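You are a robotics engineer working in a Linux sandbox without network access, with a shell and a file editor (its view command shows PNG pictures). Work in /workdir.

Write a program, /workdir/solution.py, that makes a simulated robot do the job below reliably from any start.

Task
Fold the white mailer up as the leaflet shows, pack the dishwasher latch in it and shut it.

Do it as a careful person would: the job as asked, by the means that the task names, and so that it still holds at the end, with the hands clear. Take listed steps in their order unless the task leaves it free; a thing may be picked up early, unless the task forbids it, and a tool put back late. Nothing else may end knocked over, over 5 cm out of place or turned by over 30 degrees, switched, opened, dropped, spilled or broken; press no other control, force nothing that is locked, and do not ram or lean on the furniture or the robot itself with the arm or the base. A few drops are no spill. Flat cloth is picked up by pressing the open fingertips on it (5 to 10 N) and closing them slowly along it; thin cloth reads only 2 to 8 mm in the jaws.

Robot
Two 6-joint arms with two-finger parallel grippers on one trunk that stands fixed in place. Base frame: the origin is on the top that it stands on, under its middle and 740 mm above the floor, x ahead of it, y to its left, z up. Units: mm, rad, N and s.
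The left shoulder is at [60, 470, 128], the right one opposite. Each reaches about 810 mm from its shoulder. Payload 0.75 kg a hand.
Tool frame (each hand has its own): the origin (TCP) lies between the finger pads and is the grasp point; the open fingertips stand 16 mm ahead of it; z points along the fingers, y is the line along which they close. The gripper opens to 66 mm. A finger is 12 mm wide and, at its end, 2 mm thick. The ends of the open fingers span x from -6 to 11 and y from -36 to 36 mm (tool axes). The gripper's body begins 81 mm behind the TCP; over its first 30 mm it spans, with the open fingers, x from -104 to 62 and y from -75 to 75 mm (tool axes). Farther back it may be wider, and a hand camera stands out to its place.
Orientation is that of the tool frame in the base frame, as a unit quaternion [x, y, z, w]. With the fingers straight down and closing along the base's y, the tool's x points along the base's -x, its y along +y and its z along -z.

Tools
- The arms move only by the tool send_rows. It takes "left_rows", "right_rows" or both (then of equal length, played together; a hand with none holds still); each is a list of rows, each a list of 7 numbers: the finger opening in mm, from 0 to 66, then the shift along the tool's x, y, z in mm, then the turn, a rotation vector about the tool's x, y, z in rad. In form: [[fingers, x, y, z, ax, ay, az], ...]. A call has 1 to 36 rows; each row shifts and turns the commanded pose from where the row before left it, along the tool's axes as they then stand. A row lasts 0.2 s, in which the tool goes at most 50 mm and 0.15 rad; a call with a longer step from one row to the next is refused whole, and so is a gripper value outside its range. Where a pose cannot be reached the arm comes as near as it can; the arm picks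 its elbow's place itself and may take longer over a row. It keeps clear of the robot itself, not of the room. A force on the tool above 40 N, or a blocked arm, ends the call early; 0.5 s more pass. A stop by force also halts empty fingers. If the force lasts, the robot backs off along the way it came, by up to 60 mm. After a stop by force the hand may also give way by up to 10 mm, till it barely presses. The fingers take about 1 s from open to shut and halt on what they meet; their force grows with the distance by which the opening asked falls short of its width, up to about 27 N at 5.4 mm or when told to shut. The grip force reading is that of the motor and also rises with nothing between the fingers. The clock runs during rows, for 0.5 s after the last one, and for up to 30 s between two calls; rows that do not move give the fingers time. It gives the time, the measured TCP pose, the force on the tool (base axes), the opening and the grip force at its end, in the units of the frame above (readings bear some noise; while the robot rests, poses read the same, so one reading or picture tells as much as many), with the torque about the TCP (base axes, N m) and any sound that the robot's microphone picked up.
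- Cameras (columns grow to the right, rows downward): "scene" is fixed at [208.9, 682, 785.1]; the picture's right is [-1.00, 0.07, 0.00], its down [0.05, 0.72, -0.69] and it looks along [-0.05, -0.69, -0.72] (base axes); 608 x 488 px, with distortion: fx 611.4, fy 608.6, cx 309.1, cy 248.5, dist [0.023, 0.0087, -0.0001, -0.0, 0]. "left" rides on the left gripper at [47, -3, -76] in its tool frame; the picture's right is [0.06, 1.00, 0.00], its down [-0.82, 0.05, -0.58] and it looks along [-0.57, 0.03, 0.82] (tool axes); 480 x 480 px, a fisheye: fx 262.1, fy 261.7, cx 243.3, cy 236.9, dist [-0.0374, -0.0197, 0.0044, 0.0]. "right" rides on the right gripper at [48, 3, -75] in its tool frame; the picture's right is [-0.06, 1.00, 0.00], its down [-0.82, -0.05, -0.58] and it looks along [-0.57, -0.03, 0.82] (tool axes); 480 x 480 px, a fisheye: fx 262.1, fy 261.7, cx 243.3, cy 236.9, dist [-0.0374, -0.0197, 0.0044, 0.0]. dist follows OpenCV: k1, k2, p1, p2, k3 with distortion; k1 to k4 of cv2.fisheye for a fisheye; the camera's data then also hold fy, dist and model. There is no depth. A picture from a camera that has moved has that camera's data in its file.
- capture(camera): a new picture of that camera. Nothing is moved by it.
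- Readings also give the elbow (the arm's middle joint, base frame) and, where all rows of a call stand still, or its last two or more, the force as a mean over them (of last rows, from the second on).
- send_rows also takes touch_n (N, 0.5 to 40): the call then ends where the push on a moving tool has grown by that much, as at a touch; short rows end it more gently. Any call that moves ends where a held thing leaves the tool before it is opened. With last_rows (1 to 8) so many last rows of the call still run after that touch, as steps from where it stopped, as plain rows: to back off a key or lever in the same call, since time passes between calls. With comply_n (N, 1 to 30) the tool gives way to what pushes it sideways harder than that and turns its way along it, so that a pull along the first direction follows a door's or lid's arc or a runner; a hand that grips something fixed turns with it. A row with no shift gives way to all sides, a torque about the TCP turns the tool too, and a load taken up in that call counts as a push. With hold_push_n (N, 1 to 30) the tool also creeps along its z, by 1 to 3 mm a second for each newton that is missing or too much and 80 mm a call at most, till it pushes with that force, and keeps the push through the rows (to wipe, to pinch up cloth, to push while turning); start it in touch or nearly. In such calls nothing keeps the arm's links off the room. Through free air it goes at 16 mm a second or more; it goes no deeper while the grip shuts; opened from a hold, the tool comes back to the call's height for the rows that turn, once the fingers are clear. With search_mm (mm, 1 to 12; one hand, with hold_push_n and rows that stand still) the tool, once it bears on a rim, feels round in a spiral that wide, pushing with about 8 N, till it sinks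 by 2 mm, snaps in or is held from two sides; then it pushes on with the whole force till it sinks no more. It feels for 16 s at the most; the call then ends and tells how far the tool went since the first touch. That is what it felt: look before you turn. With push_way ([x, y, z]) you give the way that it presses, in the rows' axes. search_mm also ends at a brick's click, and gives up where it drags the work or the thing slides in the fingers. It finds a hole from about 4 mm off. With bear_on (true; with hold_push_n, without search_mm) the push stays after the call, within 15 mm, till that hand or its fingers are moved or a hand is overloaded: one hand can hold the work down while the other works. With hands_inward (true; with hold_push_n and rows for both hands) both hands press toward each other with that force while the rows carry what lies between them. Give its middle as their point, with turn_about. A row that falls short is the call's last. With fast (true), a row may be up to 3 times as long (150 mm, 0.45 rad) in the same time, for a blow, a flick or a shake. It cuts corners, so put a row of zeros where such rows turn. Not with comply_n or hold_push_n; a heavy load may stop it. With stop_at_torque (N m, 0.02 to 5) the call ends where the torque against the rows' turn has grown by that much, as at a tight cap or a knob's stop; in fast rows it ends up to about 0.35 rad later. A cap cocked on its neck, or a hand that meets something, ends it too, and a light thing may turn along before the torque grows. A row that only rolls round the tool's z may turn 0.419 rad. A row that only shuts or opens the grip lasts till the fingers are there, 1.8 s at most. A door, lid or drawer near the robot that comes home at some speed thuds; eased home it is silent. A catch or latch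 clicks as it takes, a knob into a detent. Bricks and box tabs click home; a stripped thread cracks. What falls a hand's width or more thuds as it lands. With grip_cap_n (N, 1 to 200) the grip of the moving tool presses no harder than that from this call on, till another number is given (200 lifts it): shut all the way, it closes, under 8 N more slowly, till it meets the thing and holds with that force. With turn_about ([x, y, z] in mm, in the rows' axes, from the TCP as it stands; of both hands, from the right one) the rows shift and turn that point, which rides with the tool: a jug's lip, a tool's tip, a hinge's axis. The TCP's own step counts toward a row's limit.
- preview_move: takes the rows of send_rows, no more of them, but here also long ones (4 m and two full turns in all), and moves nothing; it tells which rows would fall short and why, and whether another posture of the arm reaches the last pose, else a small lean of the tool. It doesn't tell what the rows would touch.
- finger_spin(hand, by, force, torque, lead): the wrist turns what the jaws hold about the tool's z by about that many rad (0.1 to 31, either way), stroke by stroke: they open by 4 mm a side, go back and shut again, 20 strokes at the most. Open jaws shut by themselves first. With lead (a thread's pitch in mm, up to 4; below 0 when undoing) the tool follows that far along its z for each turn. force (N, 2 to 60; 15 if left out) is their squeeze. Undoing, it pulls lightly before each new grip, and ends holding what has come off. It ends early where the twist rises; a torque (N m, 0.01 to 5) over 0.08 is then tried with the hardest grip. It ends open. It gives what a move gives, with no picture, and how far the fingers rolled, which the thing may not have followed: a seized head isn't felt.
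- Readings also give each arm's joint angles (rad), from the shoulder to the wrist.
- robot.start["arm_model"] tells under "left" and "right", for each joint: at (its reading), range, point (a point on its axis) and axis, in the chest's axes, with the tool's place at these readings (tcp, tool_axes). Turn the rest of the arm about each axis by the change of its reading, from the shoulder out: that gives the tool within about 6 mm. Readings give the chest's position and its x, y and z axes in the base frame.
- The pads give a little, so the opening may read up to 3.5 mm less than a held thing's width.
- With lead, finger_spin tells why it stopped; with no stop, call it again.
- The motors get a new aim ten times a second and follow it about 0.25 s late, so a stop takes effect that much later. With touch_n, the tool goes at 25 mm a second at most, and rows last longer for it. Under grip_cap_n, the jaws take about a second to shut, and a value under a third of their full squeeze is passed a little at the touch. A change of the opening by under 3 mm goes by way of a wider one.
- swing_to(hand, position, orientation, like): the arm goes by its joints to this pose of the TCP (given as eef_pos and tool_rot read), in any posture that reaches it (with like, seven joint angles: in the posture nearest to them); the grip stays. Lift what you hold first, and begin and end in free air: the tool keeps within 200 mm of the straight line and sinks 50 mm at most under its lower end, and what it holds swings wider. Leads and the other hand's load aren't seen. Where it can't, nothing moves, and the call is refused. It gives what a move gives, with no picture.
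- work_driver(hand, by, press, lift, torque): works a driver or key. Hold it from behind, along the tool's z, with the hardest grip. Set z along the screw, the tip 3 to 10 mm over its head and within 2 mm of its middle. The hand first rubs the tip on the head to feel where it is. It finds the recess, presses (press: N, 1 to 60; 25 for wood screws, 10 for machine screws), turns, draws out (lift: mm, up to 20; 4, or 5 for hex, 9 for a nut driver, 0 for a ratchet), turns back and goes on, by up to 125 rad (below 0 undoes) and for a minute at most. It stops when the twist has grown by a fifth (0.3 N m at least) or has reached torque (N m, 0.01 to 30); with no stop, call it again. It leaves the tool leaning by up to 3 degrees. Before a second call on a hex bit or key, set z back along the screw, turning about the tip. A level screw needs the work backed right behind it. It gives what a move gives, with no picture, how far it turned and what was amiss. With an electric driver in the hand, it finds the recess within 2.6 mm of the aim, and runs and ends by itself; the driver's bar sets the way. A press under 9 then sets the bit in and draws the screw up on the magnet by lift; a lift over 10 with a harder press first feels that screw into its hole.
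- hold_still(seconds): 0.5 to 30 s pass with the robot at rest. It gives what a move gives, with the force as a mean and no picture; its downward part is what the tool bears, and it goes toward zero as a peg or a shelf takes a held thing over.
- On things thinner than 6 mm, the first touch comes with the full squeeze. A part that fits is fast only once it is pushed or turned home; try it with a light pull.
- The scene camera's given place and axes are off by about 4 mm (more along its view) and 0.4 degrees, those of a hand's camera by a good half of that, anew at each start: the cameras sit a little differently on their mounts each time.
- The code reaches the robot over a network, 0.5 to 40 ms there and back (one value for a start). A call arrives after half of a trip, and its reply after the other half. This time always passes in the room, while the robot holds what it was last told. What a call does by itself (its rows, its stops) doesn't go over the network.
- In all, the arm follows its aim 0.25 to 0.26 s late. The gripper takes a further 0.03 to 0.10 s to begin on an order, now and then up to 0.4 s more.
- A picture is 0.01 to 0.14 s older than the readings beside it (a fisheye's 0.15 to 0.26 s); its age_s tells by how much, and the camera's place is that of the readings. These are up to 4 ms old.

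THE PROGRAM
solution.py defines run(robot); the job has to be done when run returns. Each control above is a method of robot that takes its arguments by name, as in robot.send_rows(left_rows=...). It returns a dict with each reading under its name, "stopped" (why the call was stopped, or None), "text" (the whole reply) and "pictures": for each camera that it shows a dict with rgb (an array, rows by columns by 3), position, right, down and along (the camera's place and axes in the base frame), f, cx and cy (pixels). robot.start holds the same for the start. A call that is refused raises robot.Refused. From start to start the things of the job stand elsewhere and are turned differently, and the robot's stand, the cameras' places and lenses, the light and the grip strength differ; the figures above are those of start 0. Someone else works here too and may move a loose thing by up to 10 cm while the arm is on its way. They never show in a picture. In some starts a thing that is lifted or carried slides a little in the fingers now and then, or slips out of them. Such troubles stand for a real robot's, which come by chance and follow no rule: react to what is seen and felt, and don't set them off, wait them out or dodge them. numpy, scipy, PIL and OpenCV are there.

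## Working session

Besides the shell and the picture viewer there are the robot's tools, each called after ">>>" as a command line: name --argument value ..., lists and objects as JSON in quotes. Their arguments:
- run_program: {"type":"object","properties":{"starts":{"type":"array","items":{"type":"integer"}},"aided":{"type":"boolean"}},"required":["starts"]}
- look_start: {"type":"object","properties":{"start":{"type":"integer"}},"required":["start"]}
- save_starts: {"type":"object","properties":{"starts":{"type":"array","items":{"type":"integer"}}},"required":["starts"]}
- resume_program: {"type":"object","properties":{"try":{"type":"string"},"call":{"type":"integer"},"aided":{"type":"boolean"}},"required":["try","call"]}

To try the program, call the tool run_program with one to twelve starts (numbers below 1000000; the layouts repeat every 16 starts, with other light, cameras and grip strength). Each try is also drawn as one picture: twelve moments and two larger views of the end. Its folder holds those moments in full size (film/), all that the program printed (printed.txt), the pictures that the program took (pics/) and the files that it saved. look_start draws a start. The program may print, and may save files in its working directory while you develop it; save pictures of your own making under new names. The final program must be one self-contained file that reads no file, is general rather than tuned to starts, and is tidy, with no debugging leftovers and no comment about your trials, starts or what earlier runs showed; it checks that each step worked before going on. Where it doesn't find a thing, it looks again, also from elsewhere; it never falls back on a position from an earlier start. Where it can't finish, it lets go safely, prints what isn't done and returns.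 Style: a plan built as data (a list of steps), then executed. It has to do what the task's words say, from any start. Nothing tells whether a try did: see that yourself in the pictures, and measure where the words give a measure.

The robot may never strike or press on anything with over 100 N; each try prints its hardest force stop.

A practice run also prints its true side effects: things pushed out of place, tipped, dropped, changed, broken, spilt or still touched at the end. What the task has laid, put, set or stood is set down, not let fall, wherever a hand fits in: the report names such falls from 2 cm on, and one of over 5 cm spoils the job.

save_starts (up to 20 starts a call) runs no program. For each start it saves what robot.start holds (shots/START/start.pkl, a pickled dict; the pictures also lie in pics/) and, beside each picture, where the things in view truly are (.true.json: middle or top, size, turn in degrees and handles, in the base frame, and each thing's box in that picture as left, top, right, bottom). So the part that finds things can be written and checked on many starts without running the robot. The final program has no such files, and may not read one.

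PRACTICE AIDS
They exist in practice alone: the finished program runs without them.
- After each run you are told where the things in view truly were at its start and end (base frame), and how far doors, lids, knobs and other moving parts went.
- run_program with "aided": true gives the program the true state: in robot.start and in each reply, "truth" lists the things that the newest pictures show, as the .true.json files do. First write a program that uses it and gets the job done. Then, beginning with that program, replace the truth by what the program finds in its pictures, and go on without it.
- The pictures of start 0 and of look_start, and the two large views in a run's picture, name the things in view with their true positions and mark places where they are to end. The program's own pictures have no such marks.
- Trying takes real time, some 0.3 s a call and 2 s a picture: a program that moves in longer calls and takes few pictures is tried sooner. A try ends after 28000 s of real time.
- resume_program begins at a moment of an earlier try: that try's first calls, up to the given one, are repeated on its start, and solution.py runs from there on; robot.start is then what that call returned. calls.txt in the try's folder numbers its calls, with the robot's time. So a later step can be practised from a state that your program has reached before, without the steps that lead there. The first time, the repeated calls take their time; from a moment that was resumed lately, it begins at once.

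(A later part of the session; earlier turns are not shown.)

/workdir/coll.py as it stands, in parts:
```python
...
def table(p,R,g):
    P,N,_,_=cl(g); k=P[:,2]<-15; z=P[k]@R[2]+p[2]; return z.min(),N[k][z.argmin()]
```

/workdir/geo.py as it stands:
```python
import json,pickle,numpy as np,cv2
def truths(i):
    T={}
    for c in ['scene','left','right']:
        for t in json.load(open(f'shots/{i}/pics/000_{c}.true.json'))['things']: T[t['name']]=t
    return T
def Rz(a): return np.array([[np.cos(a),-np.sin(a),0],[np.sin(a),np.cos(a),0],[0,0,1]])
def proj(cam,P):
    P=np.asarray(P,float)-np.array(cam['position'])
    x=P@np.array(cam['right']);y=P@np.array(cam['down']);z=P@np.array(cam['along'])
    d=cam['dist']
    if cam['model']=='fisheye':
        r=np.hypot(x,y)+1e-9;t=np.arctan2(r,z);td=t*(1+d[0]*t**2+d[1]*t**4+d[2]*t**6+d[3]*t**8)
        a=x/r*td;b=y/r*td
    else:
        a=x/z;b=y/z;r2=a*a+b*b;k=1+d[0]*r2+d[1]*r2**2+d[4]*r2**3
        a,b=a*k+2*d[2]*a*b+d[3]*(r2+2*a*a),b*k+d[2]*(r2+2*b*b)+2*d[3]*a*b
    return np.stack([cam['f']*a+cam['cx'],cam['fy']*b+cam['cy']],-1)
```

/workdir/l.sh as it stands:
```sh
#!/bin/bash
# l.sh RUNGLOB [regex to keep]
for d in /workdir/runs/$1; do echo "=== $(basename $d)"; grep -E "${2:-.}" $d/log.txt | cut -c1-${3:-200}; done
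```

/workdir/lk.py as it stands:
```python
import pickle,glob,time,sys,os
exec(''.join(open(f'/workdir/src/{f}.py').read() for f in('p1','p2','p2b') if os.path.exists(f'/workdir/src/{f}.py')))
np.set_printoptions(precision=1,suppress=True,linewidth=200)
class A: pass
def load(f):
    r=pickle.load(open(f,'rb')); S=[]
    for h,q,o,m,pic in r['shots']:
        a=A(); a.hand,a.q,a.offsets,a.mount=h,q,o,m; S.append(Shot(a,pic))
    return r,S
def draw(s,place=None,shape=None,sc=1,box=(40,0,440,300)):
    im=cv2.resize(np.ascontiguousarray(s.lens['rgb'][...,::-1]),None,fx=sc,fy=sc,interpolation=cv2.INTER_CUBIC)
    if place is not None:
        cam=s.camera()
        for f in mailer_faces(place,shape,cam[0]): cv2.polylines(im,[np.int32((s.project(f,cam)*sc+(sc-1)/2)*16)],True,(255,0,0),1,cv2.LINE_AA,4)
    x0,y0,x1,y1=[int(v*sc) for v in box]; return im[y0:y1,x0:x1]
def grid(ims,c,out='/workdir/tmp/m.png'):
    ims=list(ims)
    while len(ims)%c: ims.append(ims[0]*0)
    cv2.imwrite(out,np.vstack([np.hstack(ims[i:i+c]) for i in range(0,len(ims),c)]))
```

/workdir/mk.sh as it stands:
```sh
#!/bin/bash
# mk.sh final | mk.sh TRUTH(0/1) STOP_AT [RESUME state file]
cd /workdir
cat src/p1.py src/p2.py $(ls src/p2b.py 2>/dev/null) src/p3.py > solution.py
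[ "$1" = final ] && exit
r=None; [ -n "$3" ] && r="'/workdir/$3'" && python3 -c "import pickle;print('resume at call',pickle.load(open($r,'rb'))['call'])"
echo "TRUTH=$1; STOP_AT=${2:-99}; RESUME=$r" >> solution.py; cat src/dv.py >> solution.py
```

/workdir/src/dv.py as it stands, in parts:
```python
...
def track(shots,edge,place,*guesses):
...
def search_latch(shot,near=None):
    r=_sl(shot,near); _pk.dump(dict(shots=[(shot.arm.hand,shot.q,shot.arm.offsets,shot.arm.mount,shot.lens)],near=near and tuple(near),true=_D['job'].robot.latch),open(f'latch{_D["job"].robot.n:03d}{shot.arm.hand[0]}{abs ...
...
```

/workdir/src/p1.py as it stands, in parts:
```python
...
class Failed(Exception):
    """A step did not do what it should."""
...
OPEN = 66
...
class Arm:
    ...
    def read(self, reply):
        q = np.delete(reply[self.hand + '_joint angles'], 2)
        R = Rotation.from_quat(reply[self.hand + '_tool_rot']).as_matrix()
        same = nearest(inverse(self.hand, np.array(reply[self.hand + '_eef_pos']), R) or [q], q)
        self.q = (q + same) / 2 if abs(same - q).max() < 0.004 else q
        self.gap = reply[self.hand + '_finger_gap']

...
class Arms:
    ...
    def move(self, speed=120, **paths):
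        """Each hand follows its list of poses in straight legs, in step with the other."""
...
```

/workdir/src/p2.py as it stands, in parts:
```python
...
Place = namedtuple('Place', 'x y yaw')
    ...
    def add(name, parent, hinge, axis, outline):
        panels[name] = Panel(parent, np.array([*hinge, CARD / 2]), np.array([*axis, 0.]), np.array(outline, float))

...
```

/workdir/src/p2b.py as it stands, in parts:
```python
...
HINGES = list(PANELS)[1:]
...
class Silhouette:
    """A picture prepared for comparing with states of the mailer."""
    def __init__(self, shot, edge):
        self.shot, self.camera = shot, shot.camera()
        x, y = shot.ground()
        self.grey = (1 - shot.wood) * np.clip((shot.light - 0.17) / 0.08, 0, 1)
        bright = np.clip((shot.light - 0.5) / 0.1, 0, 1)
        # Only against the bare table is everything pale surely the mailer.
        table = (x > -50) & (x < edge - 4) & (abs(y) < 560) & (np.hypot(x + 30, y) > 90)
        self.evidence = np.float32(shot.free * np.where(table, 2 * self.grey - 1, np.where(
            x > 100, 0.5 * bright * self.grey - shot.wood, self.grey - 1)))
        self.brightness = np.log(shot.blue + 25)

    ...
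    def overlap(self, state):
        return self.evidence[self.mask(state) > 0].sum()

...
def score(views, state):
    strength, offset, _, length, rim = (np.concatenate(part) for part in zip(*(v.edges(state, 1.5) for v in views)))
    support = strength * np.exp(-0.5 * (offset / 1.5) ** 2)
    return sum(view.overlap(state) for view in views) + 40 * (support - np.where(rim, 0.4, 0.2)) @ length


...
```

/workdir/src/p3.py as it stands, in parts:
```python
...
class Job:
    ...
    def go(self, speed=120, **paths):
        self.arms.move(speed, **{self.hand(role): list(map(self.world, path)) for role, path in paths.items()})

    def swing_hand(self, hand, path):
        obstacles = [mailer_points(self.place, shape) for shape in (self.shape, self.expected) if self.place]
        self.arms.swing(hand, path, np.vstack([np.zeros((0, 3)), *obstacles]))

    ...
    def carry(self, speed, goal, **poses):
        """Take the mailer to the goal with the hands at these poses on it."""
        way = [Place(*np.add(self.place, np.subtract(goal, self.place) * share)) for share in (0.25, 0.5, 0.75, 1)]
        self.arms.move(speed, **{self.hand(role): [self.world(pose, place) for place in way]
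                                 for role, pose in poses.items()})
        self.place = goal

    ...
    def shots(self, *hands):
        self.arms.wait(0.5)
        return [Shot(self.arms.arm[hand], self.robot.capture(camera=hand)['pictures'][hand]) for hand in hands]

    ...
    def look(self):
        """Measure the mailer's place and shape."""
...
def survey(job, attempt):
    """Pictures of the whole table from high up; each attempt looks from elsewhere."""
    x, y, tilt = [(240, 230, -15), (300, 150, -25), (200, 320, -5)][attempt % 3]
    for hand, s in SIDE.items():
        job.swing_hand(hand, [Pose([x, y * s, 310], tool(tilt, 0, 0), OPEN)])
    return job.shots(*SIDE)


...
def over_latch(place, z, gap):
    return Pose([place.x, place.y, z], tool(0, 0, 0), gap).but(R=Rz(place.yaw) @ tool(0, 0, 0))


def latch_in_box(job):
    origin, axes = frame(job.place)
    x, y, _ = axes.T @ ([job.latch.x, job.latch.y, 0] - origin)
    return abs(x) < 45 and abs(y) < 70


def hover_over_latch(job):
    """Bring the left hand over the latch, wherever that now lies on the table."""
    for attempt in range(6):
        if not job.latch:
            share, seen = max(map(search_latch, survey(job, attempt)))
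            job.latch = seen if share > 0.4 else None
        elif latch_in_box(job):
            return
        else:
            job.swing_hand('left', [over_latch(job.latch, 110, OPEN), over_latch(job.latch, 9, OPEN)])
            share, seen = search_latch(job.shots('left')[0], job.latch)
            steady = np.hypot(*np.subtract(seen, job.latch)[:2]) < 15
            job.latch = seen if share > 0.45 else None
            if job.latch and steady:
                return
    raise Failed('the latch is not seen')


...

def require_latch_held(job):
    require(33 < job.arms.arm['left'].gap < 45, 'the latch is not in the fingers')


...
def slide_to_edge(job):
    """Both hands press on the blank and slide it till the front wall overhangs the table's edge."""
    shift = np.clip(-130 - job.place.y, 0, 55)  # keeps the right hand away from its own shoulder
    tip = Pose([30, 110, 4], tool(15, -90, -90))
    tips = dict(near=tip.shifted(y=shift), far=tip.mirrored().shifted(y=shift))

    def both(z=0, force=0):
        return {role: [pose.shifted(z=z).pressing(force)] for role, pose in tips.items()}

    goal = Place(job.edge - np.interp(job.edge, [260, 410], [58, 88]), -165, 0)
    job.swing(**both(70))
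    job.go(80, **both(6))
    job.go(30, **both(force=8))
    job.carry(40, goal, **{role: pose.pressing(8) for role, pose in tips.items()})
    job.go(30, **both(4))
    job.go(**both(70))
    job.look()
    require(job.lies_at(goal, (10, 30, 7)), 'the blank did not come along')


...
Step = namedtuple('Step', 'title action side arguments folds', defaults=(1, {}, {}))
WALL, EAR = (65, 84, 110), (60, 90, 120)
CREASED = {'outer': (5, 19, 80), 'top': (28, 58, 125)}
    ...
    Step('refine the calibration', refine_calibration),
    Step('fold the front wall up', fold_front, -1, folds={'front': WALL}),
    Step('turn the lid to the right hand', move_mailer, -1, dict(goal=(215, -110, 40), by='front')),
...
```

```bash
cd /workdir; ./l.sh '068_*' 'saw|err|STOP|SHORT|FAILED|OVERRIDE|edge [0-9]' 120
```

```text
=== 068_start0
   err (5.9 0.1 -0.5)
-- 1 put the latch aside, after call 76 edge 324.0
   saw 101 q0.98 err (3.8 -0.3 0.1) | true (239 -156 -3) 
   FAILED 101 the blank did not come along (239 -156 -3) 
   saw 108 q0.98 err (3.6 0.1 0.2) | true (239 -156 -3) 
   saw 124 q0.98 err (3.7 -0.8 -0.2) | true (244 -163 -2) 
   err (4.5 -1.8 -0.1)
   saw 177 q0.98 err (5.1 -1.2 0.3) FE+1/-12 FE-0/-12 | true (240 -163 -4) F87 FE+-12 FE--12
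=== 068_start1
   err (-7.4 -1.2 -0.4)
-- 1 put the latch aside, after call 71 edge 311.0
   saw 96 q0.96 err (-8.4 0.8 0.2) | true (241 -162 3) 
   FAILED 96 the blank did not come along (241 -162 3) 
   saw 103 q0.96 err (-8.2 0.8 0.1) | true (241 -162 3) 
   saw 119 q0.96 err (-8.3 0.3 -0.1) | true (249 -167 1) 
   err (-6.9 -0.7 -0.1)
   saw 172 q0.96 err (-7.7 -1.5 -0.1) FE+0/-12 FE-0/-12 | true (243 -168 -2) FE+-12 F87 FE--12
=== 068_start10
   err (-4.5 -0.1 -1.5)
-- 1 put the latch aside, after call 73 edge 313.0
   saw 89 q0.98 err (-5.7 -0.9 -1.3) | true (244 -160 1) 
   err (-5.1 -1.5 -1.3)
   saw 139 q0.98 err (-5.5 -1.8 -0.7) FE+0/-10 FE-0/-10 | true (240 -161 -2) FE--10 FE+-10 F86
=== 068_start11
   err (5.5 4.0 1.0)
-- 1 put the latch aside, after call 71 edge 374.0
   STOP 75 stopped in row 8 (left hand): the force on the tool passed its limit at 42 N (the readings are from after the
   FAILED 75 the move was stopped: stopped in row 8 (left hand): the force on the tool passed its limit at 42 N (the rea
   saw 83 q0.98 err (5.7 2.4 0.7) | true (200 -152 -33) 
-- 1 put the latch aside, after call 83 edge 374.0
   saw 111 q0.96 err (4.7 4.2 0.1) | true (280 -165 -5) 
   err (5.2 4.4 0.5)
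   saw 166 q0.98 err (5.3 3.6 -0.0) FE+0/-13 FE-0/-13 | true (275 -165 -7) FE+-13 F87 FE--13
=== 068_start12
   err (-1.4 -1.0 -0.4)
-- 1 put the latch aside, after call 68 edge 268.0
   saw 93 q0.96 err (-2.0 -0.4 -0.5) | true (199 -168 4) 
   FAILED 93 the blank did not come along (199 -168 4) 
   saw 100 q0.97 err (-2.0 -0.3 -0.5) | true (199 -168 4) 
   saw 116 q0.96 err (-2.4 -0.6 -0.4) | true (208 -167 3) 
   err (-1.7 -1.4 -0.4)
   saw 166 q0.95 err (-2.0 -2.9 -0.9) F16/87 FE+0/-13 FE-0/-13 | true (203 -167 1) FE+-13 F87 FE--13
   OVERRIDE
=== 068_start13
   err (1.0 -1.0 -0.0)
-- 1 put the latch aside, after call 76 edge 370.0
   saw 92 q0.98 err (0.4 0.9 -0.1) | true (284 -158 4) 
   err (1.4 0.4 -0.2)
   saw 147 q0.98 err (0.9 -0.2 0.3) FE+0/-9 FE--0/-9 | true (281 -159 2) FE--9 F86 FE+-9
=== 068_start14
   err (-0.1 -2.3 -0.2)
-- 1 put the latch aside, after call 73 edge 372.0
   saw 98 q0.96 err (0.2 -1.8 -0.4) | true (290 -159 -2) 
   err (0.8 -2.5 -0.2)
   saw 153 q0.98 err (0.4 -2.6 -0.3) FE+-0/-10 FE--0/-10 | true (284 -160 -5) FE+-10 F86 FE--10
=== 068_start2
   err (-5.5 -0.4 -0.3)
-- 1 put the latch aside, after call 76 edge 362.0
   saw 92 q0.97 err (-6.2 1.1 0.1) | true (288 -158 1) 
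   err (-4.8 0.2 -0.0)
   saw 147 q0.97 err (-4.9 -1.1 0.0) FE+-0/-11 FE-0/-11 | true (284 -159 -1) FE--11 F86 FE+-11
=== 068_start5
   err (0.6 -0.4 -0.3)
-- 1 put the latch aside, after call 70 edge 319.0
   saw 86 q0.97 err (0.3 -0.3 -0.6) | true (239 -158 1) 
   err (1.8 -1.1 -0.4)
   saw 139 q0.98 err (1.0 0.3 -0.5) FE+0/-12 FE-0/-12 | true (235 -159 -1) FE+-12 FE--12 F87
=== 068_start6
   err (1.2 -0.8 -0.5)
-- 1 put the latch aside, after call 71 edge 319.0
   saw 96 q0.97 err (-0.2 0.7 -0.3) | true (237 -165 5) 
   FAILED 96 the blank did not come along (237 -165 5) 
   saw 103 q0.98 err (-0.2 1.1 -0.3) | true (237 -165 5) 
   saw 119 q0.97 err (-0.0 1.4 0.2) | true (246 -169 2) 
   err (1.8 -0.4 -0.0)
   saw 172 q0.97 err (0.1 -1.1 0.0) FE+1/-12 FE-0/-12 | true (242 -169 0) FE+-12 F87 FE--12
=== 068_start7
   err (-1.0 -1.6 -0.2)
-- 1 put the latch aside, after call 70 edge 317.5
   saw 86 q0.97 err (-1.9 -2.4 -0.2) | true (248 -153 -4) 
   err (-0.7 -2.1 -0.3)
   saw 139 q0.97 err (-0.7 -2.5 -0.5) FE+0/-13 FE-0/-13 | true (245 -154 -5) FE+-13 F87 FE--13
=== 068_start8
   err (4.8 3.0 -0.0)
-- 1 put the latch aside, after call 71 edge 274.0
   saw 96 q0.96 err (3.2 3.8 0.0) | true (191 -165 -1) 
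   FAILED 96 the blank did not come along (191 -165 -1) 
   saw 103 q0.96 err (3.2 3.6 0.0) | true (191 -165 -1) 
   saw 119 q0.96 err (3.3 3.1 0.2) | true (205 -168 0) 
   err (5.7 2.0 0.1)
   saw 169 q0.97 err (4.8 2.0 0.2) FE+-0/-12 FE-0/-12 | true (200 -168 -2) FE--12 F87 FE+-12
```

```bash
cd /workdir; ./l.sh '068_*' 'latch [0-9]' 120 | grep -v "^===" | awk '{print}' | head -60; sed -n '/-- 2/,/FAILED/p' runs/068_start1/log.txt | cut -c1-150; cat t16.py; grep -A14 '^## 75 ' runs/068_start11/texts.txt | cut -c1-200
```

```text
   latch 76 0.62 (153 270 35) true [146.0, 270.0, 12.0, -144.0]
   latch 76 0.56 (156 258 25) true [146.0, 270.0, 12.0, -144.0]
   latch 76 0.38 (9 -30 -105) true [146.0, 270.0, 12.0, -144.0]
   latch 76 0.56 (156 258 25) true [146.0, 270.0, 12.0, -144.0]
   latch 79 0.67 (154 270 33) true [146.0, 270.0, 12.0, -144.0]
   latch 71 0.63 (144 225 -95) true [149.0, 223.0, 12.0, -95.0]
   latch 71 0.43 (-6 30 -75) true [149.0, 223.0, 12.0, -95.0]
   latch 71 0.37 (18 18 -45) true [149.0, 223.0, 12.0, -95.0]
   latch 71 0.52 (141 231 -95) true [149.0, 223.0, 12.0, -95.0]
   latch 74 0.60 (144 224 -90) true [149.0, 223.0, 12.0, -95.0]
   latch 73 0.67 (78 309 -65) true [75.0, 308.0, 12.0, 117.0]
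   latch 73 0.45 (87 294 -65) true [75.0, 308.0, 12.0, 117.0]
   latch 73 0.38 (24 21 -35) true [75.0, 308.0, 12.0, 117.0]
   latch 73 0.51 (87 291 -65) true [75.0, 308.0, 12.0, 117.0]
   latch 71 0.63 (198 177 35) true [194.0, 173.0, 12.0, -146.0]
   latch 71 0.53 (105 387 -135) true [194.0, 173.0, 12.0, -146.0]
   latch 71 0.38 (30 -18 -135) true [194.0, 173.0, 12.0, -146.0]
   latch 71 0.59 (201 165 25) true [194.0, 173.0, 12.0, -146.0]
   latch 74 0.65 (196 176 33) true [194.0, 173.0, 12.0, -146.0]
   latch 86 0.71 (149 200 33) true [148.0, 198.0, 12.0, -147.0]
   latch 89 0.68 (148 201 33) true [148.0, 198.0, 12.0, -147.0]
   latch 68 0.65 (60 141 -85) true [60.0, 148.0, 12.0, 100.0]
   latch 68 0.58 (60 150 -85) true [60.0, 148.0, 12.0, 100.0]
   latch 68 0.46 (60 144 -85) true [60.0, 148.0, 12.0, 100.0]
   latch 68 0.52 (60 156 -85) true [60.0, 148.0, 12.0, 100.0]
   latch 71 0.66 (62 146 -78) true [60.0, 148.0, 12.0, 100.0]
   latch 76 0.59 (102 216 -45) true [105.0, 213.0, 12.0, -47.0]
   latch 76 0.50 (117 195 -55) true [105.0, 213.0, 12.0, -47.0]
   latch 76 0.61 (102 213 -45) true [105.0, 213.0, 12.0, -47.0]
   latch 76 0.52 (117 195 -55) true [105.0, 213.0, 12.0, -47.0]
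   latch 73 0.59 (165 183 -115) true [162.0, 182.0, 12.0, -111.0]
   latch 73 0.47 (165 189 -105) true [162.0, 182.0, 12.0, -111.0]
   latch 73 0.48 (165 183 -115) true [162.0, 182.0, 12.0, -111.0]
   latch 73 0.48 (33 -21 -115) true [162.0, 182.0, 12.0, -111.0]
   latch 76 0.68 (168 184 -108) true [162.0, 182.0, 12.0, -111.0]
   latch 76 0.67 (87 273 -5) true [97.0, 273.0, 12.0, -6.0]
   latch 76 0.44 (3 -42 15) true [97.0, 273.0, 12.0, -6.0]
   latch 76 0.63 (84 273 -5) true [97.0, 273.0, 12.0, -6.0]
   latch 76 0.56 (93 261 15) true [97.0, 273.0, 12.0, -6.0]
   latch 70 0.65 (60 243 35) true [57.0, 242.0, 12.0, -146.0]
   latch 70 0.38 (0 -42 15) true [57.0, 242.0, 12.0, -146.0]
   latch 70 0.38 (27 18 -45) true [57.0, 242.0, 12.0, -146.0]
   latch 70 0.62 (63 231 25) true [57.0, 242.0, 12.0, -146.0]
   latch 71 0.68 (171 201 -95) true [170.0, 201.0, 12.0, -95.0]
   latch 71 0.55 (171 213 -95) true [170.0, 201.0, 12.0, -95.0]
   latch 71 0.37 (30 15 -75) true [170.0, 201.0, 12.0, -95.0]
   latch 71 0.50 (171 210 -95) true [170.0, 201.0, 12.0, -95.0]
   latch 74 0.63 (172 205 -99) true [170.0, 201.0, 12.0, -95.0]
   latch 70 0.62 (12 201 -115) true [11.0, 198.0, 12.0, -119.0]
   latch 70 0.40 (18 192 -125) true [11.0, 198.0, 12.0, -119.0]
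   latch 70 0.52 (15 198 -125) true [11.0, 198.0, 12.0, -119.0]
   latch 70 0.56 (21 192 -135) true [11.0, 198.0, 12.0, -119.0]
   latch 71 0.58 (156 165 -5) true [155.0, 166.0, 12.0, -10.0]
   latch 71 0.49 (159 162 15) true [155.0, 166.0, 12.0, -10.0]
   latch 71 0.38 (0 -27 5) true [155.0, 166.0, 12.0, -10.0]
   latch 71 0.54 (153 156 -15) true [155.0, 166.0, 12.0, -10.0]
   latch 74 0.63 (156 169 -12) true [155.0, 166.0, 12.0, -10.0]
-- 2 slide the blank to the edge of the table, after call 80 
     go 85 n(0 1 -1)g0.0 f(-2 -0 -1)g0.0 (165 -120 11) 
     go 86 n(1 3 -0)g0.0 f(-3 -1 0)g0.0 (165 -120 11) 
     go 88 n(2 2 -1)g0.0 f(-1 -0 -1)g0.0 (241 -162 3) 
     go 89 n(4 2 -2)g0.0 f(-0 -1 -1)g0.0 (241 -162 3) 
   saw 96 q0.96 err (-8.4 0.8 0.2) | true (241 -162 3) 
   FAILED 96 the blank did not come along (241 -162 3) 
-- 2 slide the blank to the edge of the table, after call 103 
     go 108 n(-2 -0 0)g0.0 f(-1 -1 -0)g0.0 (241 -162 3) 
     go 109 n(-3 1 -1)g0.0 f(-2 -2 1)g0.0 (241 -162 3) 
     go 111 n(-1 1 0)g0.0 f(1 0 1)g0.0 (249 -167 1) 
     go 112 n(2 1 -1)g0.0 f(3 -1 -2)g0.0 (249 -167 1) 
   saw 119 q0.96 err (-8.3 0.3 -0.1) | true (249 -167 1) 
-- 3 refine the calibration, after call 119 
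   refused 136 swing_to it found no way there; nothing moved
   calib 32 views, misfit max 3.9 (242.1 -167.7 0.9) (1.6 0.5 -0.1 -4.4 0.9 -2.0) (1.4 -0.2 -0.2 -2.7 1.4 0.8)
   err (-6.9 -0.7 -0.1)
-- 4 fold the front wall up, after call 155 
     go 159 f(-0 2 1)g66.0 (249 -167 1) 
     go 160 f(-1 1 2)g66.0 (249 -167 1) 
     go 161 n(-1 2 1)g36.0 (249 -167 1) 
     go 162 n(-1 0 -1)g36.0 (249 -167 1) 
     go 163 n(2 3 2)g35.0 (244 -169 -2) FE+-8 F140 FE--8
     go 165 n(-1 0 -0)g36.0 (244 -169 -2) FE+-12 F87 FE--12
     go 166 n(-1 0 -0)g36.0 f(3 3 -1)g66.0 (243 -168 -2) FE+-12 F87 FE--12
   saw 172 q0.96 err (-7.7 -1.5 -0.1) FE+0/-12 FE-0/-12 | true (243 -168 -2) FE+-12 F87 FE--12
-- end after call 172 (243 -168 -2) FE+-12 F87 FE--12
from lk import *
def ab(k): return ''.join(w[0] for w in k.rstrip('+-').split()).upper()+k[len(k.rstrip('+-')):] if k!='tuck' else 'Tk'
F=sorted(glob.glob(sys.argv[1]+'/look*.pkl')); show=[int(a) for a in sys.argv[2:]]; ims=[]; last=None
for f in F:
    r,S=load(f)
    if last!=os.path.dirname(f): last=os.path.dirname(f); print('==',last)
    if show and r['call'] not in show: continue
    t0=time.time(); g=track(S,r['edge'],Place(*r['place']),*r['guesses']); tp,ts=r['true']
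    print(r['call'],r['title'][:22].ljust(22),'%.2f'%track.quality,'%.1fs'%(time.time()-t0),end=' ')
    if g: print(np.subtract(g[0],tp),' '.join(f'{ab(k)}{v:.0f}/{ts[k]:.0f}' for k,v in g[1].items() if k in ts and(abs(v-ts[k])>4 or r['guesses'][0].get(k,0)!=r['guesses'][1].get(k,0))))
    else: print('NONE')
    if show: ims+=[draw(s,*(g or (Place(*tp),ts)),sc=2,box=(80,0,420,270)) for s in S]
if show: grid(ims,2)
## 75 send_rows
time_s: 95.7
left_eef_pos: [197.8, 171.1, 40.5]
left_tool_rot: [-0.275, 0.961, -0.01, 0.013]
left_ft_force: [-0.7, 1.3, 4.3]
left_wrist_torque: [0.07, 0.23, -0.05]
left_finger_gap: 66.0
left_finger_force: 0.1
left_joint angles: [1.152, 0.087, 0.0, 2.135, -0.026, 0.895, 1.724]
left_elbow: [95.0, 392.1, 422.0]
right_eef_pos: [255.7, -312.0, 287.0]
right_tool_rot: [0.075, 0.956, 0.193, -0.207]
right_ft_force: [2.2, 0.8, 2.2]
right_wrist_torque: [-0.1, 0.02, 0.03]
right_finger_gap: 66.0
```

```bash
cd /workdir; cat lk.py; python3 t16.py runs/068_start12 166
```

```text
import pickle,glob,time,sys,os
exec(''.join(open(f'/workdir/src/{f}.py').read() for f in('p1','p2','p2b') if os.path.exists(f'/workdir/src/{f}.py')))
np.set_printoptions(precision=1,suppress=True,linewidth=200)
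class A: pass
def load(f):
    r=pickle.load(open(f,'rb')); S=[]
    for h,q,o,m,pic in r['shots']:
        a=A(); a.hand,a.q,a.offsets,a.mount=h,q,o,m; S.append(Shot(a,pic))
    return r,S
def draw(s,place=None,shape=None,sc=1,box=(40,0,440,300)):
    im=cv2.resize(np.ascontiguousarray(s.lens['rgb'][...,::-1]),None,fx=sc,fy=sc,interpolation=cv2.INTER_CUBIC)
    if place is not None:
        cam=s.camera()
        for f in mailer_faces(place,shape,cam[0]): cv2.polylines(im,[np.int32((s.project(f,cam)*sc+(sc-1)/2)*16)],True,(255,0,0),1,cv2.LINE_AA,4)
    x0,y0,x1,y1=[int(v*sc) for v in box]; return im[y0:y1,x0:x1]
def grid(ims,c,out='/workdir/tmp/m.png'):
    ims=list(ims)
    while len(ims)%c: ims.append(ims[0]*0)
    cv2.imwrite(out,np.vstack([np.hstack(ims[i:i+c]) for i in range(0,len(ims),c)]))
== runs/068_start12
166 fold the front wall up 0.95 0.5s [-2.  -2.9 -0.9] F16/87 FE+0/-13 FE-0/-13
```

View /workdir/tmp/m.png

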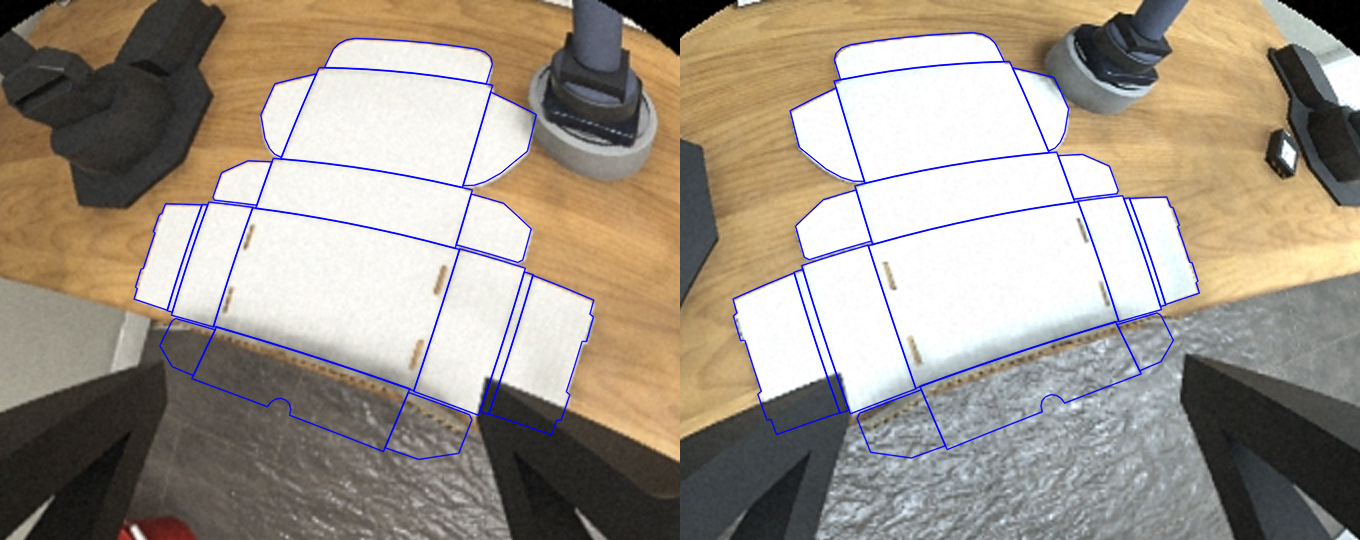

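```bash
cd /workdir; cat > t17.py <<'E'
from lk import *
# score against the front angle at the last look of each run
for d in sorted(glob.glob('runs/068_*')):
    r,S=load(sorted(glob.glob(d+'/look*.pkl'))[-1]); g=track(S,r['edge'],Place(*r['place']),*r['guesses']); V=[Silhouette(s,r['edge']) for s in S]
    st=np.array([*g[0],*(g[1][h] for h in HINGES)]); out=[]
    for a in (0,16,40,60,75,80,87,95,110):
        st[3]=a; out.append((sum(v.overlap(st) for v in V),score(V,st)))
    out=np.array(out); out-=out[6]; print(d[9:],'F%.0f'%g[1]['front'],out[:,0].round(-1),(out[:,1]-out[:,0]).round(-1))
E
python3 t17.py
```

```text
start0 F86 [-2180. -2190. -2300. -2400. -1350.  -690.     0.  -140.  -160.] [-1650. -1650. -1260. -1280. -1280. -1040.     0.  -490.  -920.]
start1 F86 [ -60.  -80. -360. -910. -710. -220.    0. -270. -300.] [-1010.  -990.  -790.  -860.  -740.  -530.     0.  -510.  -860.]
start10 F85 [-1800. -1800. -1890. -2020.  -860.  -210.     0.  -280.  -310.] [ -960.  -930.  -720.  -770.  -620.  -170.     0.  -580. -1050.]
start11 F86 [-3210. -3300. -3340. -2730. -1160.  -530.     0.  -630.  -930.] [-1800. -1770. -1360. -1360. -1250.  -980.     0.  -840. -1200.]
start12 F16 [1710. 1750. 1460.  880.  310.  150.    0. -300. -340.] [ -660.  -620.  -460.  -500.  -540.  -320.     0.  -510. -1000.]
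start13 F85 [-3200. -3160. -3220. -3010. -1020.  -250.     0.  -870.  -820.] [-1090. -1060.  -920.  -950.  -810.  -340.     0.  -970. -1350.]
start14 F85 [-1820. -1830. -2040. -1960.  -960.  -310.     0.  -560.  -860.] [-1310. -1300.  -960.  -880.  -860.  -410.     0.  -690. -1030.]
start2 F85 [-1590. -1570. -1800. -2210.  -970.  -290.     0.  -790.  -820.] [-1050. -1010.  -950. -1000.  -820.  -500.     0.  -830. -1060.]
start5 F86 [-2190. -2190. -2420. -2640.  -970.  -400.     0.  -310.  -340.] [-1160. -1170.  -860.  -950.  -870.  -580.     0.  -620. -1130.]
start6 F84 [-280. -290. -520. -990. -260.  120.    0. -250. -260.] [-740. -750. -510. -620. -390.  -70.    0. -490. -980.]
start7 F86 [ -510.  -560.  -780. -1100.  -720.  -430.     0.  -240.  -260.] [-1590. -1580. -1160. -1170. -1090.  -880.     0.  -780. -1190.]
start8 F86 [ 190.  190. -100. -640. -870. -560.    0. -250. -250.] [-1390. -1340. -1070. -1180. -1080.  -860.     0.  -540. -1030.]
```

```bash
cd /workdir; sed -i 's/bright = np.clip((shot.light - 0.5) \/ 0.1, 0, 1)/bright = np.clip((shot.light - 0.65) \/ 0.1, 0, 1)/; s/x > 100, 0.5 \* bright \* self.grey - shot.wood, self.grey - 1/x > 100, 0.6 * bright * self.grey - shot.wood - 0.1, self.grey - 1/' src/p2b.py; python3 t17.py; python3 t16.py runs/066_start9
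```

```text
start0 F86 [-3070. -3070. -2940. -2640. -1390.  -690.     0.  -140.  -160.] [-1650. -1650. -1260. -1280. -1280. -1040.     0.  -490.  -920.]
start1 F86 [-1650. -1650. -1530. -1410.  -740.  -220.     0.  -270.  -300.] [-1010.  -990.  -790.  -860.  -740.  -530.     0.  -510.  -860.]
start10 F85 [-2560. -2560. -2440. -2230.  -870.  -210.     0.  -280.  -310.] [ -960.  -930.  -720.  -770.  -620.  -170.     0.  -580. -1050.]
start11 F86 [-3890. -3960. -3710. -2820. -1170.  -530.     0.  -630.  -930.] [-1800. -1770. -1360. -1360. -1250.  -980.     0.  -840. -1200.]
start12 F85 [-440. -390. -310. -240. -120.  -40.    0. -270. -330.] [-710. -670. -510. -530. -580. -390.    0. -510. -990.]
start13 F85 [-3840. -3820. -3700. -3120. -1020.  -250.     0.  -870.  -820.] [-1090. -1060.  -920.  -950.  -810.  -340.     0.  -970. -1350.]
start14 F85 [-2700. -2710. -2590. -2110.  -980.  -320.     0.  -560.  -860.] [-1310. -1300.  -960.  -880.  -860.  -410.     0.  -690. -1030.]
start2 F85 [-2700. -2700. -2620. -2430.  -980.  -290.     0.  -790.  -820.] [-1050. -1010.  -950. -1000.  -820.  -500.     0.  -830. -1060.]
start5 F86 [-3250. -3240. -3130. -2780.  -970.  -400.     0.  -310.  -340.] [-1160. -1170.  -860.  -950.  -870.  -580.     0.  -620. -1130.]
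start6 F84 [-1700. -1690. -1580. -1420.  -260.   120.     0.  -250.  -260.] [-740. -750. -510. -620. -390.  -70.    0. -490. -980.]
start7 F86 [-1990. -2020. -1900. -1650.  -890.  -520.     0.  -210.  -220.] [-1590. -1580. -1160. -1170. -1090.  -880.     0.  -780. -1190.]
start8 F86 [-1740. -1730. -1620. -1470. -1120.  -650.     0.  -250.  -250.] [-1390. -1340. -1070. -1180. -1080.  -860.     0.  -540. -1030.]
== runs/066_start9
95 slide the blank to the 0.99 0.1s [-3.8  2.1 -0. ] 
150 fold the front wall up 0.98 0.4s [-2.9  1.1 -0.2] F85/86 FE+-0/-9 FE--0/-9
165 turn the lid to the ri 0.99 0.1s [-2.3  2.6  0.4] 
196 fold the back wall up  0.98 0.4s [-2.5  2.2  0.1] B82/82
211 turn the left side to  0.98 0.1s [-2.3  1.1 -0.2] 
236 fold the left ears in  0.98 0.6s [-1.   0.8 -0.2] FE+95/94 BE+91/90
263 crease the left wall   0.98 0.6s [-2.5  0.4 -0.4] O+18/17 T+58/59
293 roll the left wall ove 0.98 0.8s [-2.3  1.4  0.1] O+88/90 T+100/80 I+63/99
308 turn the right side to 0.98 0.1s [-2.1  1.5 -0.2] 
333 fold the right ears in 0.98 0.6s [-1.3  1.8 -0. ] FE-81/76 BE-94/91
362 crease the right wall  0.98 0.6s [-1.9  1.1 -0.2] FE-75/81 O-19/16 T-56/60
390 roll the right wall ov 0.96 0.9s [-1.5  1.7  0. ] FE-81/90 O-84/90 T-76/80 I-99/99
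410 fold the right wing in 0.96 0.5s [-1.7  2.2 -0.1] W-93/97
427 turn the left side to  0.96 0.1s [-2.   1.2  0.5] 
447 fold the left wing in  0.96 0.5s [-2.5  2.3  0.7] W+94/92
```

```bash
cd /workdir; python3 - <<'E'
p='src/p3.py'; s=open(p).read()
old=s[s.index("def hover_over_latch(job):"):s.index("def require_latch_held")]
new='''def latch_still_there(job):
    """Looks down at the latch and notes where it is now."""
    share, seen = search_latch(job.shots('left')[0], job.latch)
    steady = share > 0.45 and np.hypot(*np.subtract(seen, job.latch)[:2]) < 15
    job.latch = seen if share > 0.45 else None
    return steady


def hover_over_latch(job):
    """Bring the left hand close over the latch, wherever that now lies on the table."""
    for attempt in range(8):
        if not job.latch:
            share, seen = max(map(search_latch, survey(job, attempt)))
            job.latch = seen if share > 0.4 else None
        elif latch_in_box(job):
            return
        else:
            job.swing_hand('left', [over_latch(job.latch, 110, OPEN), over_latch(job.latch, 9, OPEN)])
            if latch_still_there(job):
                last = job.latch
                job.arms.move(80, left=[over_latch(last, 45, OPEN)])
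                if latch_still_there(job):
                    return
                job.arms.move(left=[over_latch(last, 110, OPEN)])
    raise Failed('the latch is not seen')


def grasp_latch(job):
    job.arms.move(60, left=[over_latch(job.latch, z, OPEN) for z in (35, 9)])
    job.arms.move(left=[over_latch(job.latch, 9, 0)])
    job.arms.move(60, left=[over_latch(job.latch, 22, 0)])
    require_latch_held(job)


'''
s=s.replace(old,new)
s=s.replace('''    job.carry(40, goal, **{role''','''    beyond = Place(*np.add(goal, 0.1 * np.subtract(goal, job.place)))  # the tips slip a little on the card
    job.carry(40, beyond, **{role''')
s=s.replace('''    job.go(**both(70))
    job.look()''','''    job.go(**both(70))
    job.place = goal
    job.look()''')
s=s.replace("""fold_front, -1, folds={'front': WALL}),""","""fold_front, -1, folds={'front': WALL, 'front ear+': BENT, 'front ear-': BENT}),""")
s=s.replace("WALL, EAR = (65, 84, 110), (60, 90, 120)","WALL, EAR, BENT = (65, 85, 110), (60, 90, 120), (-45, -11, 45)")
open(p,'w').write(s)
E
python3 dry2.py 9 366 2>&1 | cut -c1-220 | tail -12; sed -n '/-- 4/,$p' runs/068_start0/log.txt | cut -c1-150
```

```text
  0 _fm 19 views
  3 refine_calibration 10 views
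  4 fold_front rows 73: r table finger1_4 -6
  9 crease_side rows 162: r limit 5 4
  9 crease_side rows 163: r limit 5 3
  18 pack_latch rows 337: l lid rail 13
  18 pack_latch rows 338: l base finger1_0 2; l front finger1_7 2; l lid rail 10; l wing- block 14
  20 shut_lid SWING r 362: r pole  8
dry done 374 calls
-- 4 fold the front wall up, after call 160 
     go 164 f(1 1 2)g65.9 (244 -163 -2) 
     go 165 f(1 -1 1)g65.9 (244 -164 -2) 
     go 166 n(-0 1 -0)g35.9 (244 -164 -2) 
     go 167 n(0 1 1)g35.9 (244 -164 -2) 
     go 168 n(2 3 2)g34.7 (240 -165 -4) F140 FE+-8 FE--8
     go 170 n(1 1 -1)g35.9 (240 -165 -4) F87 FE+-12 FE--12
     go 171 n(-1 1 0)g35.9 f(0 2 0)g65.9 (240 -163 -4) F87 FE+-12 FE--12
   saw 177 q0.98 err (5.1 -1.2 0.3) FE+1/-12 FE-0/-12 | true (240 -163 -4) F87 FE+-12 FE--12
-- end after call 177 (240 -163 -4) F87 FE+-12 FE--12
```

```bash
cd /workdir; ./mk.sh 1 99
```

```text
(no output)
```

>>> run_program --starts '[16,17,18,19,22,23,24,25,27,28,29,31]' --aided true

```text
start 16: the program ran to its end; ended at 396 s after 235 calls; force stops 0; side effects: none; picture: runs/069_start16/film.png
truly, at the start (base frame, mm): white mailer middle [142.0, -12.0, 2.0], turned 84.0 degrees; dishwasher latch middle [146.0, 270.0, 12.0], turned -144.0 degrees; white mailer inside top [138.0, -11.0, 3.0], turned 84.0 degrees; white mailer front wall middle [223.0, -21.0, 2.0], turned to 0.0 degrees (shut 90.0, open 0.0); white mailer right front ear middle [235.0, 93.0, 2.0], turned to -0.0 degrees (shut 90.0, open 0.0); white mailer right outer wall middle [155.0, 107.0, 2.0], turned to -0.0 degrees (shut 90.0, open 0.0); white mailer right wall top middle [159.0, 135.0, 2.0], turned to 0.0 degrees (shut 90.0, open 0.0); white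 mailer left front ear middle [210.0, -134.0, 2.0], turned to -0.0 degrees (shut 90.0, open 0.0); white mailer right inner wall middle [162.0, 164.0, 2.0], turned to 0.0 degrees (shut 90.0, open 0.0); white mailer left outer wall middle [129.0, -130.0, 2.0], turned to -0.0 degrees (shut 90.0, open 0.0); white mailer back wall middle [61.0, -2.0, 2.0], turned to -0.0 degrees (shut 90.0, open 0.0); white mailer right back ear middle [75.0, 111.0, 2.0], turned to 0.0 degrees (shut 90.0, open 0.0); white mailer left wall top middle [126.0, -158.0, 2.0], turned to 0.0 degrees (shut 90.0, open 0.0); white mailer left inner wall middle [123.0, -187.0, 2.0], turned to 0.0 degrees (shut 90.0, open 0.0); white mailer left back ear middle [49.0, -117.0, 2.0], turned to 0.0 degrees (shut 90.0, open 0.0); white mailer lid middle [-19.0, 6.0, 2.0], turned to -0.0 degrees (shut 90.0, open 0.0)
truly, at the end (base frame, mm): white mailer middle [262.0, -12.0, 2.0], turned 155.0 degrees; dishwasher latch middle [80.0, 293.0, 12.0], turned 134.0 degrees; white mailer inside top [261.0, -16.0, 3.0], turned 155.0 degrees; white mailer left lid wing middle [293.0, -183.0, 67.0], turned to -1.6 degrees (shut 90.0, open 0.0); white mailer tuck flap middle [177.0, -194.0, 114.0], turned to 0.0 degrees (shut 90.0, open 0.0); white mailer lid middle [203.0, -139.0, 67.0], turned to 0.5 degrees (shut 90.0, open 0.0); white mailer left back ear middle [334.0, -129.0, 16.0], turned to 0.0 degrees (shut 90.0, open 0.0); white mailer back wall middle [230.0, -82.0, 17.0], turned to 37.7 degrees (shut 90.0, open 0.0); white mailer right lid wing middle [112.0, -98.0, 68.0], turned to 0.6 degrees (shut 90.0, open 0.0); white mailer left outer wall middle [370.0, -63.0, 1.0], turned to -0.1 degrees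 (shut 90.0, open 0.0); white mailer left wall top middle [396.0, -75.0, 1.0], turned to 0.1 degrees (shut 90.0, open 0.0); white mailer left inner wall middle [422.0, -87.0, 1.0], turned to -0.0 degrees (shut 90.0, open 0.0); white mailer left front ear middle [392.0, -3.0, 25.0], turned to -13.3 degrees (shut 90.0, open 0.0); white mailer front wall middle [287.0, 40.0, 27.0], turned to 86.6 degrees (shut 90.0, open 0.0); white mailer right back ear middle [126.0, -33.0, 16.0], turned to -1.6 degrees (shut 90.0, open 0.0); white mailer right outer wall middle [154.0, 38.0, 2.0], turned to 0.6 degrees (shut 90.0, open 0.0)
truly, parts that move: white mailer front wall turns from 90 (shut) to 0 (open) degrees: 0 at the start, 0 to 146.6 on the way, 86.6 at the end; white mailer right front ear turns from 90 (shut) to 0 (open) degrees: -0 at the start, -27.9 to 0.1 on the way, -13.3 at the end; white mailer right outer wall turns from 90 (shut) to 0 (open) degrees: -0 at the start, -0.4 to 1.1 on the way, 0.6 at the end; white mailer right wall top turns from 90 (shut) to 0 (open) degrees: 0 at the start, 0 to 1 on the way, 1 at the end; white mailer left front ear turns from 90 (shut) to 0 (open) degrees: -0 at the start, -27.9 to -0 on the way, -13.3 at the end; white mailer right inner wall turns from 90 (shut) to 0 (open) degrees: 0 at the start, 0 to 0.2 on the way, 0.2 at the end; white mailer left outer wall turns from 90 (shut) to 0 (open) degrees: -0 at the start, -0.1 to 0.1 on the way, -0.1 at the end; white mailer back wall turns from 90 (shut) to 0 (open) degrees: -0 at the start, -0 to 74.3 on the way, 37.7 at the end
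Trying to fold the back wall up: the back panel rests at 40 degrees.
Trying to fold the back wall up: the right hand cannot reach.
Trying to fold the back wall up: the right hand cannot reach.
Not done: fold the back wall up; turn the left side to the hands; fold the left ears in; crease the left wall; roll the left wall over; turn the right side to the hands; fold the right ears in; crease the right wall; roll the right wall over; fold the right wing in; turn the left side to the hands; fold the left wing in; pack the latch; crease the lid; shut the lid

start 17: the program ran to its end; ended at 630 s after 341 calls; force stops 0; side effects: none; picture: runs/069_start17/film.png
truly, at the start (base frame, mm): white mailer middle [165.0, -120.0, 2.0], turned 101.0 degrees; dishwasher latch middle [149.0, 223.0, 12.0], turned -95.0 degrees; white mailer inside top [161.0, -121.0, 3.0], turned 101.0 degrees; white mailer right front ear middle [223.0, 8.0, 2.0], turned to -0.0 degrees (shut 90.0, open 0.0); white mailer front wall middle [246.0, -105.0, 2.0], turned to 0.0 degrees (shut 90.0, open 0.0); white mailer right outer wall middle [143.0, -3.0, 2.0], turned to -0.0 degrees (shut 90.0, open 0.0); white mailer right wall top middle [138.0, 25.0, 2.0], turned to 0.0 degrees (shut 90.0, open 0.0); white mailer right inner wall middle [132.0, 53.0, 2.0], turned to 0.0 degrees (shut 90.0, open 0.0); white mailer left front ear middle [266.0, -217.0, 2.0], turned to -0.0 degrees (shut 90.0, open 0.0); white mailer left inner wall middle [198.0, -293.0, 2.0], turned to 0.0 degrees (shut 90.0, open 0.0); white mailer left wall top middle [193.0, -265.0, 2.0], turned to 0.0 degrees (shut 90.0, open 0.0); white mailer left outer wall middle [187.0, -237.0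, 2.0], turned to -0.0 degrees (shut 90.0, open 0.0); white mailer right back ear middle [65.0, -22.0, 2.0], turned to 0.0 degrees (shut 90.0, open 0.0); white mailer back wall middle [85.0, -135.0, 2.0], turned to -0.0 degrees (shut 90.0, open 0.0); white mailer left back ear middle [107.0, -247.0, 2.0], turned to 0.0 degrees (shut 90.0, open 0.0); white mailer right lid wing middle [-15.0, -52.0, 2.0], turned to 0.0 degrees (shut 90.0, open 0.0)
truly, at the end (base frame, mm): white mailer middle [214.0, -122.0, 2.0], turned 64.0 degrees; dishwasher latch middle [98.0, 287.0, 12.0], turned -50.0 degrees; white mailer inside top [210.0, -120.0, 3.0], turned 64.0 degrees; white mailer right wall top middle [253.0, -40.0, 54.0], turned to 70.2 degrees (shut 90.0, open 0.0); white mailer right front ear middle [284.0, -56.0, 29.0], turned to 89.4 degrees (shut 90.0, open 0.0); white mailer right lid wing middle [195.0, -1.0, 108.0], turned to 2.2 degrees (shut 90.0, open 0.0); white mailer right inner wall middle [251.0, -45.0, 30.0], turned to 106.6 degrees (shut 90.0, open 0.0); white mailer right outer wall middle [254.0, -38.0, 27.0], turned to 89.6 degrees (shut 90.0, open 0.0); white mailer tuck flap middle [143.0, -87.0, 183.0], turned to 0.0 degrees (shut 90.0, open 0.0); white mailer front wall middle [267.0, -148.0, 27.0], turned to 83.1 degrees (shut 90.0, open 0.0); white mailer right back ear middle [221.0, -25.0, 29.0], turned to 89.4 degrees (shut 90.0, open 0.0); white mailer lid middle [151.0, -92.0, 107.0], turned to 0.5 degrees (shut 90.0, open 0.0); white mailer back wall middle [160.0, -96.0, 27.0], turned to 82.8 degrees (shut 90.0, open 0.0); white mailer left lid wing middle [109.0, -182.0, 108.0], turned to 4.3 degrees (shut 90.0, open 0.0); white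 mailer left front ear middle [222.0, -252.0, 25.0], turned to -10.9 degrees (shut 90.0, open 0.0); white mailer left outer wall middle [162.0, -229.0, 2.0], turned to 0.3 degrees (shut 90.0, open 0.0)
truly, parts that move: white mailer right front ear turns from 90 (shut) to 0 (open) degrees: -0 at the start, -24.5 to 158.7 on the way, 89.4 at the end; white mailer front wall turns from 90 (shut) to 0 (open) degrees: 0 at the start, 0 to 144.9 on the way, 83.1 at the end; white mailer right outer wall turns from 90 (shut) to 0 (open) degrees: -0 at the start, -0.1 to 90.2 on the way, 89.6 at the end; white mailer right wall top turns from 90 (shut) to 0 (open) degrees: 0 at the start, 0 to 94.6 on the way, 70.2 at the end; white mailer right inner wall turns from 90 (shut) to 0 (open) degrees: 0 at the start, 0 to 109.8 on the way, 106.6 at the end; white mailer left front ear turns from 90 (shut) to 0 (open) degrees: -0 at the start, -24.5 to -0 on the way, -10.9 at the end; white mailer left inner wall turns from 90 (shut) to 0 (open) degrees: 0 at the start, 0 to 1.4 on the way, 1.1 at the end; white mailer left wall top turns from 90 (shut) to 0 (open) degrees: 0 at the start, 0 to 1.8 on the way, 1 at the end
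Trying to roll the left wall over: the tabs did not click home.
Trying to roll the left wall over: the tabs did not click home.
Trying to roll the left wall over: the tabs did not click home.
Not done: roll the left wall over; turn the right side to the hands; fold the right ears in; crease the right wall; roll the right wall over; fold the right wing in; turn the left side to the hands; fold the left wing in; pack the latch; crease the lid; shut the lid

start 18: the program ran to its end; ended at 1020 s after 500 calls; force stops 0; side effects: none; picture: runs/069_start18/film.png
truly, at the start (base frame, mm): white mailer middle [227.0, 16.0, 2.0], turned 117.0 degrees; dishwasher latch middle [97.0, 273.0, 12.0], turned -6.0 degrees; white mailer inside top [223.0, 14.0, 3.0], turned 117.0 degrees; white mailer left front ear middle [351.0, -50.0, 2.0], turned to -0.0 degrees (shut 90.0, open 0.0); white mailer left outer wall middle [281.0, -91.0, 2.0], turned to -0.0 degrees (shut 90.0, open 0.0); white mailer left wall top middle [294.0, -116.0, 2.0], turned to 0.0 degrees (shut 90.0, open 0.0); white mailer front wall middle [300.0, 52.0, 2.0], turned to 0.0 degrees (shut 90.0, open 0.0); white mailer left inner wall middle [306.0, -142.0, 2.0], turned to 0.0 degrees (shut 90.0, open 0.0); white mailer left back ear middle [206.0, -123.0, 2.0], turned to 0.0 degrees (shut 90.0, open 0.0); white mailer back wall middle [154.0, -21.0, 2.0], turned to -0.0 degrees (shut 90.0, open 0.0); white mailer right front ear middle [247.0, 154.0, 2.0], turned to -0.0 degrees (shut 90.0, open 0.0); white mailer right outer wall middle [173.0, 122.0, 2.0], turned to -0.0 degrees (shut 90.0, open 0.0); white mailer left lid wing middle [126.0, -148.0, 2.0], turned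 to 0.0 degrees (shut 90.0, open 0.0); white mailer right wall top middle [160.0, 148.0, 2.0], turned to 0.0 degrees (shut 90.0, open 0.0); white mailer lid middle [82.0, -57.0, 2.0], turned to -0.0 degrees (shut 90.0, open 0.0); white mailer right back ear middle [103.0, 82.0, 2.0], turned to 0.0 degrees (shut 90.0, open 0.0)
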